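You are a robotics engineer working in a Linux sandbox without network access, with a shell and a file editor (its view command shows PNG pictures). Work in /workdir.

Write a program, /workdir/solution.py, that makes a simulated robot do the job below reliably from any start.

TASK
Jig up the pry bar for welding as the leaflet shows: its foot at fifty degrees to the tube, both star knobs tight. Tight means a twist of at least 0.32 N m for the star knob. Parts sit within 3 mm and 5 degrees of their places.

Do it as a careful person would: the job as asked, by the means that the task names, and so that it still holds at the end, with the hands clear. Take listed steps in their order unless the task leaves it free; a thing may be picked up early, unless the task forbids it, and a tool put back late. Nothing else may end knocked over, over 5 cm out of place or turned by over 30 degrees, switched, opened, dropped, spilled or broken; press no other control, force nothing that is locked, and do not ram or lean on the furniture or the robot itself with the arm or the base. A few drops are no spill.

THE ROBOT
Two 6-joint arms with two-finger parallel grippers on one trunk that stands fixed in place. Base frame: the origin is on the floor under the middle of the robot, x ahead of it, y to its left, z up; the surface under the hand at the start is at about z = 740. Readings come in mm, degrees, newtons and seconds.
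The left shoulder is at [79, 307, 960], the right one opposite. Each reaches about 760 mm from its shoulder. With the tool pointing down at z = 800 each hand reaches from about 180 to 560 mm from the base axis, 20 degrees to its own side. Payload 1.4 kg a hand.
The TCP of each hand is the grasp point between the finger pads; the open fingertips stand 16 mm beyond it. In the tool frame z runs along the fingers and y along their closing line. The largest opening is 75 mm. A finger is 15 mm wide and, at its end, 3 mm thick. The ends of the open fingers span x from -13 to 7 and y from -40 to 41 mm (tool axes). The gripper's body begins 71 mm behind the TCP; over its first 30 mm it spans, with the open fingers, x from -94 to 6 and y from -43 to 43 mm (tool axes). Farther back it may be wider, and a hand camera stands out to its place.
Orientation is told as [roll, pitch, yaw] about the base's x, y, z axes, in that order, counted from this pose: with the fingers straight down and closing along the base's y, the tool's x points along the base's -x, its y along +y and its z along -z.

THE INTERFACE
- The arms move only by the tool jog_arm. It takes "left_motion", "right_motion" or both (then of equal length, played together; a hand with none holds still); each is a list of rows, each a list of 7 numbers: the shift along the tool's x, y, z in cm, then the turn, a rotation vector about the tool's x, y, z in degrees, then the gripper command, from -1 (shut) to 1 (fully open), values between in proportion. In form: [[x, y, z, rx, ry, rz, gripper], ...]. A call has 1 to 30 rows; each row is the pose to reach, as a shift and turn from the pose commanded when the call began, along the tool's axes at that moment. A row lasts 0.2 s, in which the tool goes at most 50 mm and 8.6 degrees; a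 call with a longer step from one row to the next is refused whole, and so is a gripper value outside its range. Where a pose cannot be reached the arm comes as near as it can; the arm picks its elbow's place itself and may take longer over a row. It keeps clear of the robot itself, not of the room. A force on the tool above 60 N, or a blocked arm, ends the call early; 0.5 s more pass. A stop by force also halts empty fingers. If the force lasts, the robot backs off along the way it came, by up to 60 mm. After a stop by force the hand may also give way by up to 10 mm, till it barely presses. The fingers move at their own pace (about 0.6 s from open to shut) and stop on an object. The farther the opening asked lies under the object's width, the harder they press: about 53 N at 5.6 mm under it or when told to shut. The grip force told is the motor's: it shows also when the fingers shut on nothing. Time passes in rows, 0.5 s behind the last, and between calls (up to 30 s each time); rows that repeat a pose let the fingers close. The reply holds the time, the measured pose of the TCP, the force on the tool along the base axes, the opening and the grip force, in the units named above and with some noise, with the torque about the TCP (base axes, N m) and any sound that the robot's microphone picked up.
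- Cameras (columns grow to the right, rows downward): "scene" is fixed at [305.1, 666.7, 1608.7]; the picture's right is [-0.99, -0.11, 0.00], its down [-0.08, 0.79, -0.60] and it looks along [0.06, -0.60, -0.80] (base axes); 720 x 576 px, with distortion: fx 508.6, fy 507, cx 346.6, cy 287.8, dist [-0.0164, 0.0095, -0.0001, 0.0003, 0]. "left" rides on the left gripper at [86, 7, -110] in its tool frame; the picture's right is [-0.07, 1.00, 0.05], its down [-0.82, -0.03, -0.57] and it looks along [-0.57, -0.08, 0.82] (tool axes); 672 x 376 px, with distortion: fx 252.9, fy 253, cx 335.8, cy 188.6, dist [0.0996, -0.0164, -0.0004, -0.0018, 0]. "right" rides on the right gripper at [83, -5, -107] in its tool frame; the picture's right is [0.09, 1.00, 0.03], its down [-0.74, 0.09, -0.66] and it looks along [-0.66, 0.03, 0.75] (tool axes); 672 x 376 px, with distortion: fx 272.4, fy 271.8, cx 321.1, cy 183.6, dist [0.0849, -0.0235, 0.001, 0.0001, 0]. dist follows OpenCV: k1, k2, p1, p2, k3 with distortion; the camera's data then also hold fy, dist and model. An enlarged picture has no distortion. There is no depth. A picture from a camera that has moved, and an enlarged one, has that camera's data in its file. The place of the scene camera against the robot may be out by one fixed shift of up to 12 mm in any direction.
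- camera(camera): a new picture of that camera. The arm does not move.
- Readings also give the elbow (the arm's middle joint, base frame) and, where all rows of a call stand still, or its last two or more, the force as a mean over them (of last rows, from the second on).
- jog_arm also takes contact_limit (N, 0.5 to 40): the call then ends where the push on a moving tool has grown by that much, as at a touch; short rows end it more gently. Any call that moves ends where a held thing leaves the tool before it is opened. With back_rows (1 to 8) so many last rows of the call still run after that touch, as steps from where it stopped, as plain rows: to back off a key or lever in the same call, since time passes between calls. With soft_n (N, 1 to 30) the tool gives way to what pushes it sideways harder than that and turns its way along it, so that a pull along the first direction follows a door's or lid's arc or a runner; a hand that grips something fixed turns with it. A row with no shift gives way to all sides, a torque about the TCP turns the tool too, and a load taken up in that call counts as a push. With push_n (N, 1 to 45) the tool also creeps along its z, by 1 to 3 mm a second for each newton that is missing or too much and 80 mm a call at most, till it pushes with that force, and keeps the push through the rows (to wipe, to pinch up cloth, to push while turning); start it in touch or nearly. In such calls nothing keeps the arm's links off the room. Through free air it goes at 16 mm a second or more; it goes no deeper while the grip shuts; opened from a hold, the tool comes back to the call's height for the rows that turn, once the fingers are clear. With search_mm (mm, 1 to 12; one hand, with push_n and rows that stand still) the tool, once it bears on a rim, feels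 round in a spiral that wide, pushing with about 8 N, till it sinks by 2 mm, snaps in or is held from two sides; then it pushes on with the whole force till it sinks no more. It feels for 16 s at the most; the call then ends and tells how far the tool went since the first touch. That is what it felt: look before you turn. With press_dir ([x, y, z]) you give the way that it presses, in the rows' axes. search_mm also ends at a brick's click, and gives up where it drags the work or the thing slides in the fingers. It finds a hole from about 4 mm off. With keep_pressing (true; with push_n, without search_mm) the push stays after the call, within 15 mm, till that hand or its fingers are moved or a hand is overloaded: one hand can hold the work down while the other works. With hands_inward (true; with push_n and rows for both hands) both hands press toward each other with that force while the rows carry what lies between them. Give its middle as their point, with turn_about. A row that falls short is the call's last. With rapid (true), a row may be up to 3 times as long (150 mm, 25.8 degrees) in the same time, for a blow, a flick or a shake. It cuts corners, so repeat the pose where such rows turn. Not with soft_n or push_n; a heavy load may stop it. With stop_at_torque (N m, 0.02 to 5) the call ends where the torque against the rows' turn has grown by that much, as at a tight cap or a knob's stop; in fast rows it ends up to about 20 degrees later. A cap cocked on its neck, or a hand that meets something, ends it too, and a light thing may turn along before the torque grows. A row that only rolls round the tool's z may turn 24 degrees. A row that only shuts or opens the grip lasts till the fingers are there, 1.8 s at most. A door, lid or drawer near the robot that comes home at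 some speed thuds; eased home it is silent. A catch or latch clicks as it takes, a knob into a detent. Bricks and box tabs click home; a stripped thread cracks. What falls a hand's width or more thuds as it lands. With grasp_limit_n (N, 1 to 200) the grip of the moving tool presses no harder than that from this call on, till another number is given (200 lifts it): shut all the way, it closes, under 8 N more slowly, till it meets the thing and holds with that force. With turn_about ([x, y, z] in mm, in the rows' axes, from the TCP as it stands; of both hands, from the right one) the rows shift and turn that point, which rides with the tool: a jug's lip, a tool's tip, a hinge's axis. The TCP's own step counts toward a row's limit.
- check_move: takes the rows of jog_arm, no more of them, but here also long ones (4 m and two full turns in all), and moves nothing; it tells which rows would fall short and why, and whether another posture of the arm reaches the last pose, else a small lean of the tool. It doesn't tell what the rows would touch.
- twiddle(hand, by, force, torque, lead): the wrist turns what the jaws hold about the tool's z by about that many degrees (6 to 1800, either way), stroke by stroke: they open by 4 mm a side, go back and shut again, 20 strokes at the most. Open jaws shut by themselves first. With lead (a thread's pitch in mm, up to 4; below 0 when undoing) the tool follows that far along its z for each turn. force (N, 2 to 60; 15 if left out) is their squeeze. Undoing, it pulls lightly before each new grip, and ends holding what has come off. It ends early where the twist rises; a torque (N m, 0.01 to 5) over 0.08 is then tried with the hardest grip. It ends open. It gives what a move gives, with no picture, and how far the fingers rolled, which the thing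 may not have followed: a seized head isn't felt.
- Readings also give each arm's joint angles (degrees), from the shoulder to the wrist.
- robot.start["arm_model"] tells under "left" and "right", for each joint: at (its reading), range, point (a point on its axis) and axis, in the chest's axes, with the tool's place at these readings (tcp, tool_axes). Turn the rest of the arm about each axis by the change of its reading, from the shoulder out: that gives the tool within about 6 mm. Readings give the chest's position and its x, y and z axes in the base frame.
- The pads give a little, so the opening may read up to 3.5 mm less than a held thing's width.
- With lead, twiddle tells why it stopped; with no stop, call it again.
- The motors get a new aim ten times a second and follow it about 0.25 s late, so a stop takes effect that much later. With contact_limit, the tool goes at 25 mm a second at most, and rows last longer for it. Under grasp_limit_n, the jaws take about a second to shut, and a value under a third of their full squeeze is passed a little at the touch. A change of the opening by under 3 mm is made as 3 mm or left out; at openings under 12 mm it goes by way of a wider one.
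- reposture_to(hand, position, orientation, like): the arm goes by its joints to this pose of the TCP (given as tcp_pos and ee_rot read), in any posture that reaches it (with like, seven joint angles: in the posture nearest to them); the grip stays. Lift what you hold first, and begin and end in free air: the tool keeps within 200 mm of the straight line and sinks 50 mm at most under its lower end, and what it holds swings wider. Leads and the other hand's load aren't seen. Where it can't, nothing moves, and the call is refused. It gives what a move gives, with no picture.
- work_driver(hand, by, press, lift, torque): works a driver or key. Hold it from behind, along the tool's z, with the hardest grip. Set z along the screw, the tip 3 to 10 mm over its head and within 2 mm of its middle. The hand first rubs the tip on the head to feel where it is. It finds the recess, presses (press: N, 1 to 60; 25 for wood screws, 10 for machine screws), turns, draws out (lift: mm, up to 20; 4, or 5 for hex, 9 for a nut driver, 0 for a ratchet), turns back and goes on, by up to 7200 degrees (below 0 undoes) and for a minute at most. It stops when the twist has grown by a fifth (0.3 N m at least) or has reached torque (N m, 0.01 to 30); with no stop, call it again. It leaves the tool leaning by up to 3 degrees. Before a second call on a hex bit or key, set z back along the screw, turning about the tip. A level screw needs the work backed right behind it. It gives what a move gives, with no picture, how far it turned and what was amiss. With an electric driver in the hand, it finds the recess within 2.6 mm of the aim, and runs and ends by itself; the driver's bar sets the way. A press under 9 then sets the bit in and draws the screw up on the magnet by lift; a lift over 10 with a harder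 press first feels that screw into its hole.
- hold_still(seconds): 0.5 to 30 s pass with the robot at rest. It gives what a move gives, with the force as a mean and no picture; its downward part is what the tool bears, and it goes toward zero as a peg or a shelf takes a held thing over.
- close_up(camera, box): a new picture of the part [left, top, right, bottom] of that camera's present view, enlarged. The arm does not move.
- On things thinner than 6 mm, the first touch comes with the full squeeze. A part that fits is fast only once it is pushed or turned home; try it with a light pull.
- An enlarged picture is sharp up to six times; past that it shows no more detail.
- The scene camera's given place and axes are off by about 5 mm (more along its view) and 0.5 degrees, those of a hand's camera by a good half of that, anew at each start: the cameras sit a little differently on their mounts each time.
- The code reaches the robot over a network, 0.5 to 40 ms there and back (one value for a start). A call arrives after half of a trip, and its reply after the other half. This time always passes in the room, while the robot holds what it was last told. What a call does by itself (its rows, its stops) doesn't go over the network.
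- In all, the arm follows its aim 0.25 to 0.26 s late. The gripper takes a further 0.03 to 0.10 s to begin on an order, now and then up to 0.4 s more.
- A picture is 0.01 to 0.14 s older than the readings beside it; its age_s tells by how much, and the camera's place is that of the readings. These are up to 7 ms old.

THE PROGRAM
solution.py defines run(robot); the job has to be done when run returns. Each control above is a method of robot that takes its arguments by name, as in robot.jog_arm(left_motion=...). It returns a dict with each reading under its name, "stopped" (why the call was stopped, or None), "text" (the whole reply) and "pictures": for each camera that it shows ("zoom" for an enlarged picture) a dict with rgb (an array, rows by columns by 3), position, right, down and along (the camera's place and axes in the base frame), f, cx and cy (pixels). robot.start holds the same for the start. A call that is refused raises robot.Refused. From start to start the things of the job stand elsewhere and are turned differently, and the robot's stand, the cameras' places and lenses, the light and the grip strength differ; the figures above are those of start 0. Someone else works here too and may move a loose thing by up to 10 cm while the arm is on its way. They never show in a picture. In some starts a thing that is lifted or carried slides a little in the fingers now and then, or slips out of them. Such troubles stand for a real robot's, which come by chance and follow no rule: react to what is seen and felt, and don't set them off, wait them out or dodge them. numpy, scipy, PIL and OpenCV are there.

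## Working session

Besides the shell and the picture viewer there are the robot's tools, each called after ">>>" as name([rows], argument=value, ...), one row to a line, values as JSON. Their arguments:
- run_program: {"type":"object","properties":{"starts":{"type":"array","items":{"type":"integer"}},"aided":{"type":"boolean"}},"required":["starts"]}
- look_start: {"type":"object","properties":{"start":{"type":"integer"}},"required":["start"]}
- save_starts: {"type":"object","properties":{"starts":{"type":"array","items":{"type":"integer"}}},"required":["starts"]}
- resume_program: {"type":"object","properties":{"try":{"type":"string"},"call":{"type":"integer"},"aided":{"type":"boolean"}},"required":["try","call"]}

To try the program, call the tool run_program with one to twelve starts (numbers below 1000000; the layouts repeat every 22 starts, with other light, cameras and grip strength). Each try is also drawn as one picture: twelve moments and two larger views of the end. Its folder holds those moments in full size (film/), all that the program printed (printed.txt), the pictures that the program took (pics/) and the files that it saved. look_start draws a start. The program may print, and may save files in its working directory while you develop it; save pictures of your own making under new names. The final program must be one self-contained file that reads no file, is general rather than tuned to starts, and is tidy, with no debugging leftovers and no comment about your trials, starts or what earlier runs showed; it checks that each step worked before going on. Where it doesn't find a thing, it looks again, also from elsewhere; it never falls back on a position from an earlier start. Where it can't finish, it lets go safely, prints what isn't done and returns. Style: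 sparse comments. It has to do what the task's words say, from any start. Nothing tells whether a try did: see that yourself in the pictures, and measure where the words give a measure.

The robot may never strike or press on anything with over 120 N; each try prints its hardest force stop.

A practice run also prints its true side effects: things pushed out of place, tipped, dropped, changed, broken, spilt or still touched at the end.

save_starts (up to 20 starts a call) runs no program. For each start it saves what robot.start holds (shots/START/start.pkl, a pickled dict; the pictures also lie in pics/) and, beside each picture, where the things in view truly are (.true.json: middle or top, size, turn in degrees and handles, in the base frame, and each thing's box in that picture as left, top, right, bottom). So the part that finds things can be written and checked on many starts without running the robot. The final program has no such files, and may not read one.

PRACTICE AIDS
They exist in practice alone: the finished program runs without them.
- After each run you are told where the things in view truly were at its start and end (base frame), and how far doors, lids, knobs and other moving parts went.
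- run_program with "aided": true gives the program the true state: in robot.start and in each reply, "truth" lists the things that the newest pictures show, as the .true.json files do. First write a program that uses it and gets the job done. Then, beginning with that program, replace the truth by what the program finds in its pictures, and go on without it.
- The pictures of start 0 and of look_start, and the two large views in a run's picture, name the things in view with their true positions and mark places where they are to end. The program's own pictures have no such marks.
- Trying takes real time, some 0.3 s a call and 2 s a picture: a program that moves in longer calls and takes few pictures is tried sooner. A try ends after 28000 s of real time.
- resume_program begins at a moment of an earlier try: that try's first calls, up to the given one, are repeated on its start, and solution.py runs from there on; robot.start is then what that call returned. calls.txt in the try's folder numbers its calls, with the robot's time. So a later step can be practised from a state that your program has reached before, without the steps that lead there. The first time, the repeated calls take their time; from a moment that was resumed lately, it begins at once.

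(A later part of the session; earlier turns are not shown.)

```bash
cd /workdir && ls -la . src dev && wc -l src/*.py dev/*.py
```

```text
.:
total 44
drwxr-xr-x  8 agent agent 4096 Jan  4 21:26 .
drwxr-xr-x 22 root  root  4096 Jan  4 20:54 ..
drwxr-xr-x  3 agent agent 4096 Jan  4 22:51 dev
drwxr-xr-x  2 agent agent 4096 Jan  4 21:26 pics
drwxr-xr-x 44 agent agent 4096 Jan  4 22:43 runs
drwxr-xr-x 33 agent agent 4096 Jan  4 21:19 shots
-rw-r--r--  1 agent agent 1381 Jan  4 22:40 solution.py
drwxr-xr-x  2 agent agent 4096 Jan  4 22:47 src
drwxr-xr-x  3 agent agent 4096 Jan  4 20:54 start0

dev:
total 88
drwxr-xr-x 3 agent agent 4096 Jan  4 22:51 .
drwxr-xr-x 8 agent agent 4096 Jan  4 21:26 ..
drwxr-xr-x 2 agent agent 4096 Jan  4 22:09 __pycache__
-rw-r--r-- 1 agent agent 1329 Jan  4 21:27 basic.py
-rw-r--r-- 1 agent agent  871 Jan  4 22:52 cache.py
-rw-r--r-- 1 agent agent 3341 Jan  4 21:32 cal0.py
-rw-r--r-- 1 agent agent 3344 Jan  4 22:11 cal1.py
-rw-r--r-- 1 agent agent 2856 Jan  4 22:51 cal2.py
-rw-r--r-- 1 agent agent 2810 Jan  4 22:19 dims.py
-rw-r--r-- 1 agent agent 1099 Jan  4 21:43 grip0.py
-rw-r--r-- 1 agent agent  397 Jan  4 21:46 lib.py
-rw-r--r-- 1 agent agent 1484 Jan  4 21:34 marks0.py
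-rw-r--r-- 1 agent agent 3324 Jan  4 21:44 meas0.py
-rw-r--r-- 1 agent agent 1261 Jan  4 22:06 mock.py
-rw-r--r-- 1 agent agent  764 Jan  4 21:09 mont.py
-rw-r--r-- 1 agent agent 2403 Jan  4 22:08 rec.py
-rw-r--r-- 1 agent agent 2694 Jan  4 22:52 sv.py
-rw-r--r-- 1 agent agent 1537 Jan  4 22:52 t1.py
-rw-r--r-- 1 agent agent  650 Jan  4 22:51 t2.py
-rw-r--r-- 1 agent agent 1122 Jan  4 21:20 truth.py
-rw-r--r-- 1 agent agent 5352 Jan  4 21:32 v0.py

src:
total 92
drwxr-xr-x 2 agent agent  4096 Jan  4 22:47 .
drwxr-xr-x 8 agent agent  4096 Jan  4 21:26 ..
-rw-r--r-- 1 agent agent  4782 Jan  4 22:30 a_geom.py
-rw-r--r-- 1 agent agent 15884 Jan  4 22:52 b_shapes.py
-rw-r--r-- 1 agent agent 26421 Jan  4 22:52 c_vision.py
-rw-r--r-- 1 agent agent  8280 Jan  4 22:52 d_arm.py
-rw-r--r-- 1 agent agent 16047 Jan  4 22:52 e_room.py
-rw-r--r-- 1 agent agent  2747 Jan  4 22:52 f_search.py
   148 src/a_geom.py
   311 src/b_shapes.py
   488 src/c_vision.py
   155 src/d_arm.py
   308 src/e_room.py
    51 src/f_search.py
    25 dev/basic.py
    14 dev/cache.py
    48 dev/cal0.py
    42 dev/cal1.py
    41 dev/cal2.py
    35 dev/dims.py
    20 dev/grip0.py
     7 dev/lib.py
    27 dev/marks0.py
    47 dev/meas0.py
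    20 dev/mock.py
    14 dev/mont.py
    51 dev/rec.py
    39 dev/sv.py
    19 dev/t1.py
    12 dev/t2.py
    17 dev/truth.py
    85 dev/v0.py
  2024 total
```

```bash
cd /workdir && cat src/a_geom.py src/b_shapes.py
```

```text
import functools
import itertools

import cv2
import numpy as np
from scipy import ndimage
from scipy.spatial import ConvexHull, cKDTree
from scipy.spatial.transform import Rotation

X, Y, Z = np.eye(3)


# ---------------------------------------------------------------- geometry

def unit(v):
    v = np.asarray(v, float)
    return v / np.maximum(np.linalg.norm(v, axis=-1, keepdims=True), 1e-12)


def norm(v):
    return np.linalg.norm(v, axis=-1)


def rot(vector_deg):
    vectors = np.array(vector_deg, float)
    return Rotation.from_rotvec(vectors.reshape(-1, 3), degrees=True).as_matrix().reshape(vectors.shape + (3,))


def rotvec(matrix):
    matrices = matrix[..., :3, :3]
    return Rotation.from_matrix(matrices.reshape(-1, 3, 3)).as_rotvec(degrees=True).reshape(matrices.shape[:-1])


def pose(p=(0, 0, 0), R=np.eye(3)):
    p, R = np.asarray(p, float), np.asarray(R, float)
    T = np.zeros(np.broadcast_shapes(p.shape[:-1], R.shape[:-2]) + (4, 4))
    T[..., :3, :3], T[..., :3, 3], T[..., 3, 3] = R, p, 1
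    return T


def inv(T):
    Rt = np.swapaxes(T[..., :3, :3], -1, -2)
    return pose(-(Rt @ T[..., :3, 3:])[..., 0], Rt)


def apply(T, points):
    points = np.asarray(points, float)
    if T.ndim == 2:
        return points @ T[:3, :3].T + T[:3, 3]
    return points @ np.swapaxes(T[..., :3, :3], -1, -2) + T[..., None, :3, 3]


def shifted(T, shift):
    return pose(T[..., :3, 3] + shift, T[..., :3, :3])


def turned(T, vector_deg, about):
    return pose(about) @ pose(R=rot(vector_deg)) @ pose(-np.asarray(about, float)) @ T


def spin(angle):
    return pose(R=rot(np.multiply.outer(angle, Z)))


def blend(A, B, t):
    t = np.asarray(t, float)[..., None]
    return pose(A[:3, 3] + t * (B[:3, 3] - A[:3, 3]), A[:3, :3] @ rot(t * rotvec(inv(A) @ B)))


def gap(A, B):
    """Distance and angle between two poses."""
    return norm(A[..., :3, 3] - B[..., :3, 3]), norm(rotvec(inv(A) @ B))


def angle_between(a, b):
    return np.degrees(np.arccos(np.clip((unit(a) * unit(b)).sum(-1), -1, 1)))


def align(a, b):
    """Shortest turn, as a rotation vector, that takes direction a to b."""
    axis = np.cross(a, b)
    if norm(axis) < 1e-9:
        axis = np.cross(a, X if abs(unit(a)[0]) < 0.9 else Y)
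    return unit(axis) * angle_between(a, b)


def heading(v):
    return np.degrees(np.arctan2(v[..., 1], v[..., 0]))


def wrap(angle, period=360.0):
    return (angle + period / 2) % period - period / 2


def circle(radius, count=24, centre=(0, 0)):
    a = np.arange(count) * 2 * np.pi / count
    return np.c_[np.cos(a), np.sin(a)] * np.reshape(radius, (-1, 1)) + centre


def at_height(xy, z=0.0):
    xy = np.asarray(xy, float)
    return np.concatenate([xy, np.full(xy.shape[:-1] + (1,), float(z))], -1)


# -------------------------------------------------------------- kinematics

SHOULDER, UPPER_ARM, FOREARM, FOREARM_BEND, WRIST = 20.0, 264.0, 252.24, 13.76, 74.0
TOOL = np.array([44.0, 0.0, 166.3])
LOW = np.array([-148.0, -88, 2, -88, -88, -118])
HIGH = np.array([148.0, 118, 175, 88, 88, 118])


def link_frames(base, q):
    """Frames of the six joints and the tool for joint angles in this file's convention."""
    q = np.asarray(q, float)
    bend = np.radians(FOREARM_BEND)
    chain = [(base, Z), (SHOULDER * X, Y), (UPPER_ARM * Z, Y),
             (FOREARM * np.array([-np.sin(bend), 0, np.cos(bend)]), Y), (WRIST * Z, X), (0 * Z, Z)]
    T, frames = np.eye(4), []
    for i, (offset, axis) in enumerate(chain):
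        T = T @ pose(offset, rot(q[..., i, None] * axis))
        frames.append(T)
    return frames + [T @ pose(TOOL)]


def forward(base, q):
    return link_frames(base, q)[-1]


def inverse(base, T):
    """Joint angles for tool poses, and their least distance from a joint's end in degrees."""
    R = T[..., :3, :3]
    w = T[..., :3, 3] - R @ TOOL - base
    pan = np.arctan2(w[..., 1], w[..., 0])
    out = np.stack([np.cos(pan), np.sin(pan), 0 * pan], -1)
    side = np.cross(Z, out)
    pitch = np.arctan2((R[..., 2] * out).sum(-1), R[..., 2, 2]) % (2 * np.pi)
    swing = -np.arcsin(np.clip((R[..., 2] * side).sum(-1), -1, 1))
    roll = np.arctan2((R[..., 0] * side).sum(-1), (R[..., 1] * side).sum(-1))
    r = norm(w[..., :2]) - SHOULDER - WRIST * np.sin(pitch)
    h = w[..., 2] - WRIST * np.cos(pitch)
    cosine = (r * r + h * h - UPPER_ARM ** 2 - FOREARM ** 2) / (2 * UPPER_ARM * FOREARM)
    fold = np.arccos(np.clip(cosine, -1, 1))
    lift = np.arctan2(r, h) - np.arctan2(FOREARM * np.sin(fold), UPPER_ARM + FOREARM * np.cos(fold))
    elbow = fold + np.radians(FOREARM_BEND)
    q = np.degrees(np.stack([pan, lift, elbow, pitch - lift - elbow, swing, roll], -1))
    spare = UPPER_ARM + FOREARM - np.hypot(r, h)
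    return q, np.minimum(np.minimum(q - LOW, HIGH - q).min(-1), spare / 2)


# ------------------------------------------------------------------ shapes

class Body:
    """A union of convex solids, each given as its corners and its face planes."""

    def __init__(self, solids=()):
        self.solids = list(solids)
        self.low = np.array([c.min(0) for c, _ in self.solids]).reshape(-1, 3)
        self.high = np.array([c.max(0) for c, _ in self.solids]).reshape(-1, 3)

    @staticmethod
    def of(*clouds):
        hulls = [ConvexHull(cloud) for cloud in clouds]
        return Body((h.points[h.vertices], np.unique(h.equations.round(6), axis=0)) for h in hulls)

    def __add__(self, other):
        return Body(self.solids + other.solids)

    def moved(self, T):
        back = inv(T)
        return Body((apply(T, corners), planes @ back) for corners, planes in self.solids)

    def skin(self, step):
        """Points spread over the surface, the corners first."""
        clouds = [corners for corners, _ in self.solids]
        for corners, _ in self.solids:
            for triangle in corners[ConvexHull(corners).simplices]:
                count = int(2 * norm(triangle - np.roll(triangle, 1, 0)).max() / step) + 1
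                i, j = np.triu_indices(count + 1)
                clouds.append(np.c_[i, j - i, count - j] / count @ triangle)
        points = np.vstack(clouds)
        points = points[self.distance(points, 1) > -0.3]
        tree, free = cKDTree(points), np.ones(len(points), bool)
        for i, point in enumerate(points):
            if free[i]:
                free[tree.query_ball_point(point, 0.8 * step)] = False
                free[i] = True
        return points[free]

    def between(self, a, b, radius):
        """The solids that come near the line from a to b."""
        line = a + np.linspace(0, 1, 60)[:, None, None] ** 2 * (b - a)
        near = norm(line - np.clip(line, self.low, self.high)).min(0) < radius
        return Body(s for s, keep in zip(self.solids, near) if keep)

    def distance(self, points, limit=40.0):
        """Distance of each point from the body, below zero inside it, told up to the limit."""
        flat = np.reshape(points, (-1, 3))
        result = np.full(len(flat), float(limit))
        if self.solids:
            close = np.flatnonzero(flat[:, 2] < self.high[:, 2].max() + limit)
            x, y, z = np.ascontiguousarray(flat[close].T)
            for (_, planes), low, high in zip(self.solids, self.low - limit, self.high + limit):
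                i = np.flatnonzero((y > low[1]) & (y < high[1]))
                i = close[i[(x[i] > low[0]) & (x[i] < high[0]) & (z[i] > low[2]) & (z[i] < high[2])]]
                if len(i):
                    result[i] = np.minimum(result[i], (planes[:, :3] @ flat[i].T + planes[:, 3:]).max(0))
        return result.reshape(np.shape(points)[:-1])

    def hides(self, points, eye, shrink=0.15):
        if not self.solids or not len(points):
            return np.zeros(len(points), bool)
        planes = np.concatenate([p for _, p in self.solids])
        first = np.cumsum([0] + [len(p) for _, p in self.solids[:-1]])
        a = planes[:, :3] @ points.T + planes[:, 3:] + shrink
        rate = a - (planes[:, :3] @ eye + planes[:, 3] + shrink)[:, None]
        t = a / np.where(np.abs(rate) < 1e-9, -1e-9, rate)
        enter = np.maximum.reduceat(np.where(rate > 1e-9, t, 0), first)
        leave = np.minimum.reduceat(np.where(rate > 1e-9, 1, t), first)
        return (np.maximum(enter, 0) < np.minimum(leave, 1)).any(0)


def prism(outline, z0, z1):
    return np.vstack([at_height(outline, z0), at_height(outline, z1)])


def box(xs, ys, zs):
    return np.array(list(itertools.product(xs, ys, zs)), float)


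def lathe(profile, centre=(0, 0), count=28):
    return np.vstack([at_height(circle(r, count, centre), z) for r, z in profile])


def rod(a, b, radius):
    a, b = np.asarray(a, float), np.asarray(b, float)
    return apply(pose(a, rot(align(Z, b - a))), prism(circle(radius * 1.08, 8), 0, norm(b - a)))


def along(path, step):
    """Points along a polyline, with the line's direction and the length that each stands for."""
    path, rows = np.asarray(path, float), []
    for a, b in zip(path, path[1:]):
        count = max(1, round(norm(b - a) / step))
        rows += [(a + (i + 0.5) / count * (b - a), unit(b - a), norm(b - a) / count) for i in range(count)]
    return [np.array(column) for column in zip(*rows)]


def loop(outline):
    return np.vstack([outline, outline[:1]])


def spread_on_sphere(count):
    z, a = np.linspace(-1, 1, 2 * count + 1)[1::2], np.arange(count) * np.pi * (3 - 5 ** 0.5)
    return np.c_[np.sqrt(1 - z * z) * np.cos(a), np.sqrt(1 - z * z) * np.sin(a), z]


LOOKS = spread_on_sphere(200)


class Shape:
    """A thing's solids, and the edges by which a camera knows it."""

    def __init__(self, painted, plain=(), holes=(), scale=1.0, step=2.5, bevel=0.0):
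        painted, plain = [c * scale for c in painted], [c * scale for c in plain]
        self.paint = Body.of(*painted)
        self.body = self.paint + Body.of(*plain)
        self.corners = np.vstack([c for c, _ in self.body.solids])
        self.centre = (self.paint.low.min(0) + self.paint.high.max(0)) / 2
        self.radius = norm(self.corners - self.centre).max()
        edges = []
        for k, cloud in enumerate(painted + plain):
            hull = ConvexHull(cloud)
            normals = hull.equations[:, :3]
            for (i, corner), j in np.ndenumerate(hull.neighbors):
                if i < j and normals[i] @ normals[j] < 0.9999:
                    ends = cloud[np.delete(hull.simplices[i], corner)]
                    edges += [(*row, normals[i], normals[j], k < len(painted)) for row in zip(*along(ends, step))]
        P, D, _, N, _, _ = (np.array(column) for column in zip(*edges))
        probes = circle(0.2, 144)[1::2] @ np.stack([N, np.cross(D, N)], 1) + P[:, None]
        buried = (self.body.distance(probes, 1) < 0).sum(1)
        edges = [e for e, count in zip(edges, buried) if count not in (36, 72)]
        for outline, z, facing in holes:
            rim = loop(at_height(outline, z) * scale)
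            edges += [(*row, facing * Z, facing * Z, True) for row in zip(*along(rim, step))]
        self.points, self.tangents, self.lengths, self.left, self.right, self.tinted = (
            np.array(column) for column in zip(*edges))
        fold = (self.left * self.right).sum(1)
        self.rounded = (fold > 0.9) & (fold < 0.9999)
        self.inset = bevel * (fold < 0.5)

    def skin(self):
        return self.body.skin(max(4.0, self.radius / 18))

    def filling(self):
        """Points inside the painted solids, and points just outside them."""
        cloud = np.random.default_rng(0).uniform(self.corners.min(0) - 8, self.corners.max(0) + 8, (20000, 3))
        depth = self.paint.distance(cloud, 10)
        return cloud[depth < -1], cloud[(depth > 3) & (depth < 7)]

    def aspects(self):
        """For each way of looking: some edge points, their directions, the outward ways, and the edges' length."""
        table = []
        for way in LOOKS:
            i, outward = self.visible(self.centre + (300 + 2 * self.radius) * way)
            lengths = np.cumsum(self.lengths[i] * norm(np.cross(self.tangents[i], way)))
            k = np.searchsorted(lengths, (np.arange(48) + 0.5) / 48 * lengths[-1])
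            table.append((self.points[i[k]], self.tangents[i[k]], outward[k] * self.tinted[i[k], None], lengths[-1]))
        return [np.float32(column) for column in zip(*table)]

    def signature(self, poses):
        """Numbers, in mm, that are alike for poses in which the thing looks alike."""
        mean = np.average(self.points, 0, self.lengths)
        spread = np.cov(self.points.T, aweights=self.lengths)
        skew = ((self.points - mean) * (norm(self.points - mean) ** 2 * self.lengths)[:, None]).sum(0)
        skew *= 10 / max(norm(skew), 50 * self.lengths.sum())
        R = poses[:, :3, :3]
        axes = (R @ spread @ np.swapaxes(R, 1, 2)).reshape(-1, 9) / np.sqrt(spread.trace())
        return np.c_[apply(poses, [self.centre])[:, 0], R @ skew, 1.5 * axes]

    def rests(self):
        """The poses in which the thing can lie on a level top at the origin, and the tilt that each survives."""
        weight = self.filling[0].mean(0)
        planes = np.unique(ConvexHull(self.corners).equations.round(5), axis=0)
        heights = -(planes[:, :3] @ weight + planes[:, 3])
        cosines = planes[:, :3] @ planes[:, :3].T
        room = (heights - heights[:, None] * cosines) / np.sqrt(np.maximum(1 - cosines ** 2, 1e-9))
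        tilts = np.degrees(np.arctan2(np.where(cosines > 0.9999, 99, room).min(1), heights))
        return [(pose(Z * height, rot(align(plane[:3], -Z))) @ pose(-weight), tilt)
                for plane, height, tilt in zip(planes, heights, tilts) if tilt > 0]

    def visible(self, eye):
        """The edge points seen from the eye, and for those on the outline the outward direction."""
        ray = eye - self.points
        left, right = (self.left * ray).sum(1) > 0, (self.right * ray).sum(1) > 0
        i = np.flatnonzero((left != right) | (left & ~self.rounded))
        i = i[~self.body.hides(self.points[i], eye)]
        outward = unit(np.cross(self.tangents[i], ray[i]))
        outward *= np.sign((outward * (self.left[i] + self.right[i])).sum(1, keepdims=True))
        outline = left[i] != right[i]
        beyond = self.points[i] + outward - unit(ray[i]) * 2 * self.radius
        outline[outline] = ~self.paint.hides(beyond[outline], eye)
        return i, outward * outline[:, None]


# The jig at its drawn size, in mm. The origin is the middle of the plate's top, the lettering at +y.
PLATE_TOP, STUD_TOP = 26.5, 58.0
PIN_HOLES = [(-182.8, -48), (87.7, -89.2), (154.45, -33.9)]
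SADDLE_HOLES = [(-125, -48), (-35, -48)]
CHILL_HOLE = (30, -48)
BLOCK_HOLES = [(86, 4), (120, 16)]
SPARE_HOLES = [(-175, 60), (30, 60), (170, -75)]
HEEL_HOLES = [(-125, 30), (-35, 30)]
STUDS = [(-125, -6), (-35, -6)]
HOLES = at_height(PIN_HOLES + SADDLE_HOLES + [CHILL_HOLE] + BLOCK_HOLES + SPARE_HOLES + HEEL_HOLES)

SQUARE = np.array([(-1.0, -1), (1, -1), (1, 1), (-1, 1)])
BLOCK_OUTLINE = np.array([(-14, -18), (50.5, -18), (76.2, 12.6), (-14, 23)])
TUBE_OUTLINE = np.array([(-202, -20), (61.2, -20), (94.8, 20), (-202, 20)])
FOOT_OUTLINE = np.array([(4.0, 0), (0, -4), (0, -16), (8, -24), (39, -24), (126, -2.5), (126, 0)])


def plate_marks():
    """Points, directions and widths of the lines painted on the plate."""
    rings = [(c, 12.2) for c in PIN_HOLES] + [(CHILL_HOLE, 11.7)] + [(c, 10.7) for c in BLOCK_HOLES]
    lines = [(loop(circle(r / np.cos(np.pi / 20), 20, c)), 2.0) for c, r in rings]
    lines += [([(121, -28), (-172, -28), (-172, -68), (88, -68)], 1.2), ([(87.7, -73), (166.7, 21.2)], 1.2),
              ([(168, 17.6), (129.6, -59.7), (109.8, -83.6), (100, -84.3)], 1.2)]
    lines += [([(x, 76.5), (x, 88)], 2.3) for x in (-138.4, -127.4, -101.7, -78.7, -53.6, -1.1, 10.5, 47, 84.3)]
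    lines += [([(x, y), (x + 6, y)], 1.9) for x in (12.3, 48.8) for y in (77.6, 82.4, 86.9)]
    sampled = [along(at_height(path), 3.5) for path, _ in lines]
    P, D = np.vstack([s[0] for s in sampled]), np.vstack([s[1] for s in sampled])
    widths = np.concatenate([np.full(len(s[0]), width) for s, (_, width) in zip(sampled, lines)])
    on_plate = P[:, 1] > -98
    return P[on_plate], D[on_plate], widths[on_plate]


MARK_POINTS, MARK_TANGENTS, MARK_WIDTHS = plate_marks()


def plate_shape(scale):
    studs = [prism(circle(4, 16, c), 0, STUD_TOP) for c in STUDS]
    return Shape([box((-200, 200), (-100, 100), (-10, 0))], studs, scale=scale, step=8)


def part_shapes(scale):
    def peg(radius, length, centre=(0, 0)):
        return lathe([(radius, 0), (radius, 1.2 - length), (radius - 1.2, -length)], centre, 20)

    wall = np.array([(x, y, z) for x in (-14, 14) for y, z in ((20.5, 0), (28, 0), (28, 28), (23.5, 28), (20.5, 23))])
    arc = np.radians(np.arange(-30, 31, 7.5))
    lobe = np.c_[np.cos(arc), np.sin(arc)] * (17.4 + 1.6 * np.cos(6 * arc))[:, None]
    star = [apply(spin(a), prism(np.vstack([lobe, -lobe]), 7, 21)) for a in (0, 60, 120)]
    return {
        "pin": Shape([lathe([(9.3, 0), (10, 0.7), (10, 31), (9, 32)])], [peg(6, 13)], scale=scale),
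        "chill": Shape([prism(circle(16, 32), 0, 15)], [peg(6, 12)], scale=scale),
        "saddle": Shape([box((-14, 14), (-28, 28), (0, 15)), wall, wall * (1, -1, 1)],
                        [np.vstack([at_height(7 * SQUARE), at_height(6.3 * SQUARE, -12)])], scale=scale),
        "block": Shape([prism(BLOCK_OUTLINE, 0, 26)], [peg(6, 12), peg(6, 12, (34, 12))], scale=scale, step=3),
        "tube": Shape([prism(TUBE_OUTLINE, 0, 20)], holes=[(circle(10.8), 20, 1), (circle(10.8), 0, -1)],
                      scale=scale, step=4),
        "sleeve": Shape([lathe([(9, 0), (10, 1), (10, 33), (9, 34)])],
                        holes=[(circle(7.2), 34, 1), (circle(7.2), 0, -1)], scale=scale),
        "foot": Shape([prism(FOOT_OUTLINE, 0, 44)],
                      holes=[(circle(7.5, 20, (21, -12)), 44, 1), (circle(7.5, 20, (21, -12)), 0, -1)],
                      scale=scale, step=3),
        "strap": Shape([box((-11, 11), (-54, 44), (35, 45)), box((-11, 11), (28, 44), (0, 45))],
                       [peg(4, 7, (0, 36))], [(circle(5, 16), 45, 1), (circle(5, 16), 35, -1)], scale, 3),
        "knob": Shape(star, [prism(circle(8, 20), 0, 7)], [(circle(4.5, 16), 21, 1), (circle(4.5, 16), 0, -1)], scale),
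    }


def jig_board_shape(scale):
    bores = [circle(7.6, 12, c) for c in ((-125, 70), (-125, 15), (-125, -40), (-47, -18), (-35, -52))]
    return Shape([box((-160, 160), (-105, 105), (0, 18))], [box((30, 46), (-100, 20), (18, 52.5))],
                 [(bore, 18, 1) for bore in bores], scale, 6)


def bar_board_shape(stretch=1.0):
    rails = [box((x - 8, x + 8), (19, 93), (12, 24)) for x in (-108, 108)]
    return Shape([box((-160, 160), (-105, 105), (0, 12))], rails, scale=stretch, step=6)


def leaflet_shape(scale=1.0):
    face = np.array([(x, y, z) for y in (-224, 224) for x, z in ((0, 0), (151, 283), (170, 0))])
    return Shape([face], scale=scale, step=12)


# The hand in its tool frame; a finger's y counts from the face of its pad.
FINGER_TIP = box((-6.5, 5.9), (0, 2.9), [15.2])
FINGER_KNEE = np.array([(6, 0.3, -12), (6, 7.7, -12), (-30, 0.8, -12), (-30, 7.7, -12)])
FINGER_ROOT = np.array([(6, 3, -51), (6, 23.9, -51), (-70, 5, -51), (-70, 22, -51)])
FINGER = [np.vstack([FINGER_TIP, FINGER_KNEE]), np.vstack([FINGER_KNEE, FINGER_ROOT]),
          np.vstack([box((-94, 6), (5, 24), (-64, -51)), box([-57], (5, 19), [-39])])]
FINGERS = [Body.of(*[cloud * (1, side, 1) for cloud in FINGER]) for side in (1, -1)]
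PALM = Body.of(box((-94, 6), (-43, 43), (-86, -59)))
MOTOR = Body.of(rod((-44, 0, -86), (-44, 0, -195), 30))
LINKS = [Body.of(rod((0, 0, -100), (0, 0, 35), 48)),
         Body.of(box((-35, 35), (-45, 45), (-35, 299))),
         Body.of(box((-92, -28), (-35, 35), (-20, 277)), box((-92, 35), (-45, 45), (-35, 70))),
         Body.of(box((-100, 32), (-35, 35), (20, 108)))]
TRUNK = Body.of(box((-70, 165), (-422, 422), (815, 862)), rod((0, 0, 0), (0, 0, 820), 90),
                rod((-32, 0, 860), (-32, 0, 1560), 26), box((-90, 40), (-110, 110), (1540, 1680)))


def jaws(width):
    return FINGERS[0].moved(pose(Y * width / 2)) + FINGERS[1].moved(pose(-Y * width / 2)) + PALM


def finger_shape(width):
    """The outline of both fingers as the hand's camera sees it."""
    shape = Shape([(cloud + Y * width / 2) * (1, side, 1) for cloud in FINGER[:2] for side in (1, -1)], step=1.2)
    shape.rounded[:] = True
    shape.lengths *= np.where(shape.points[:, 2] > 15, 4, shape.points[:, 2] > -36)
    return shape
```

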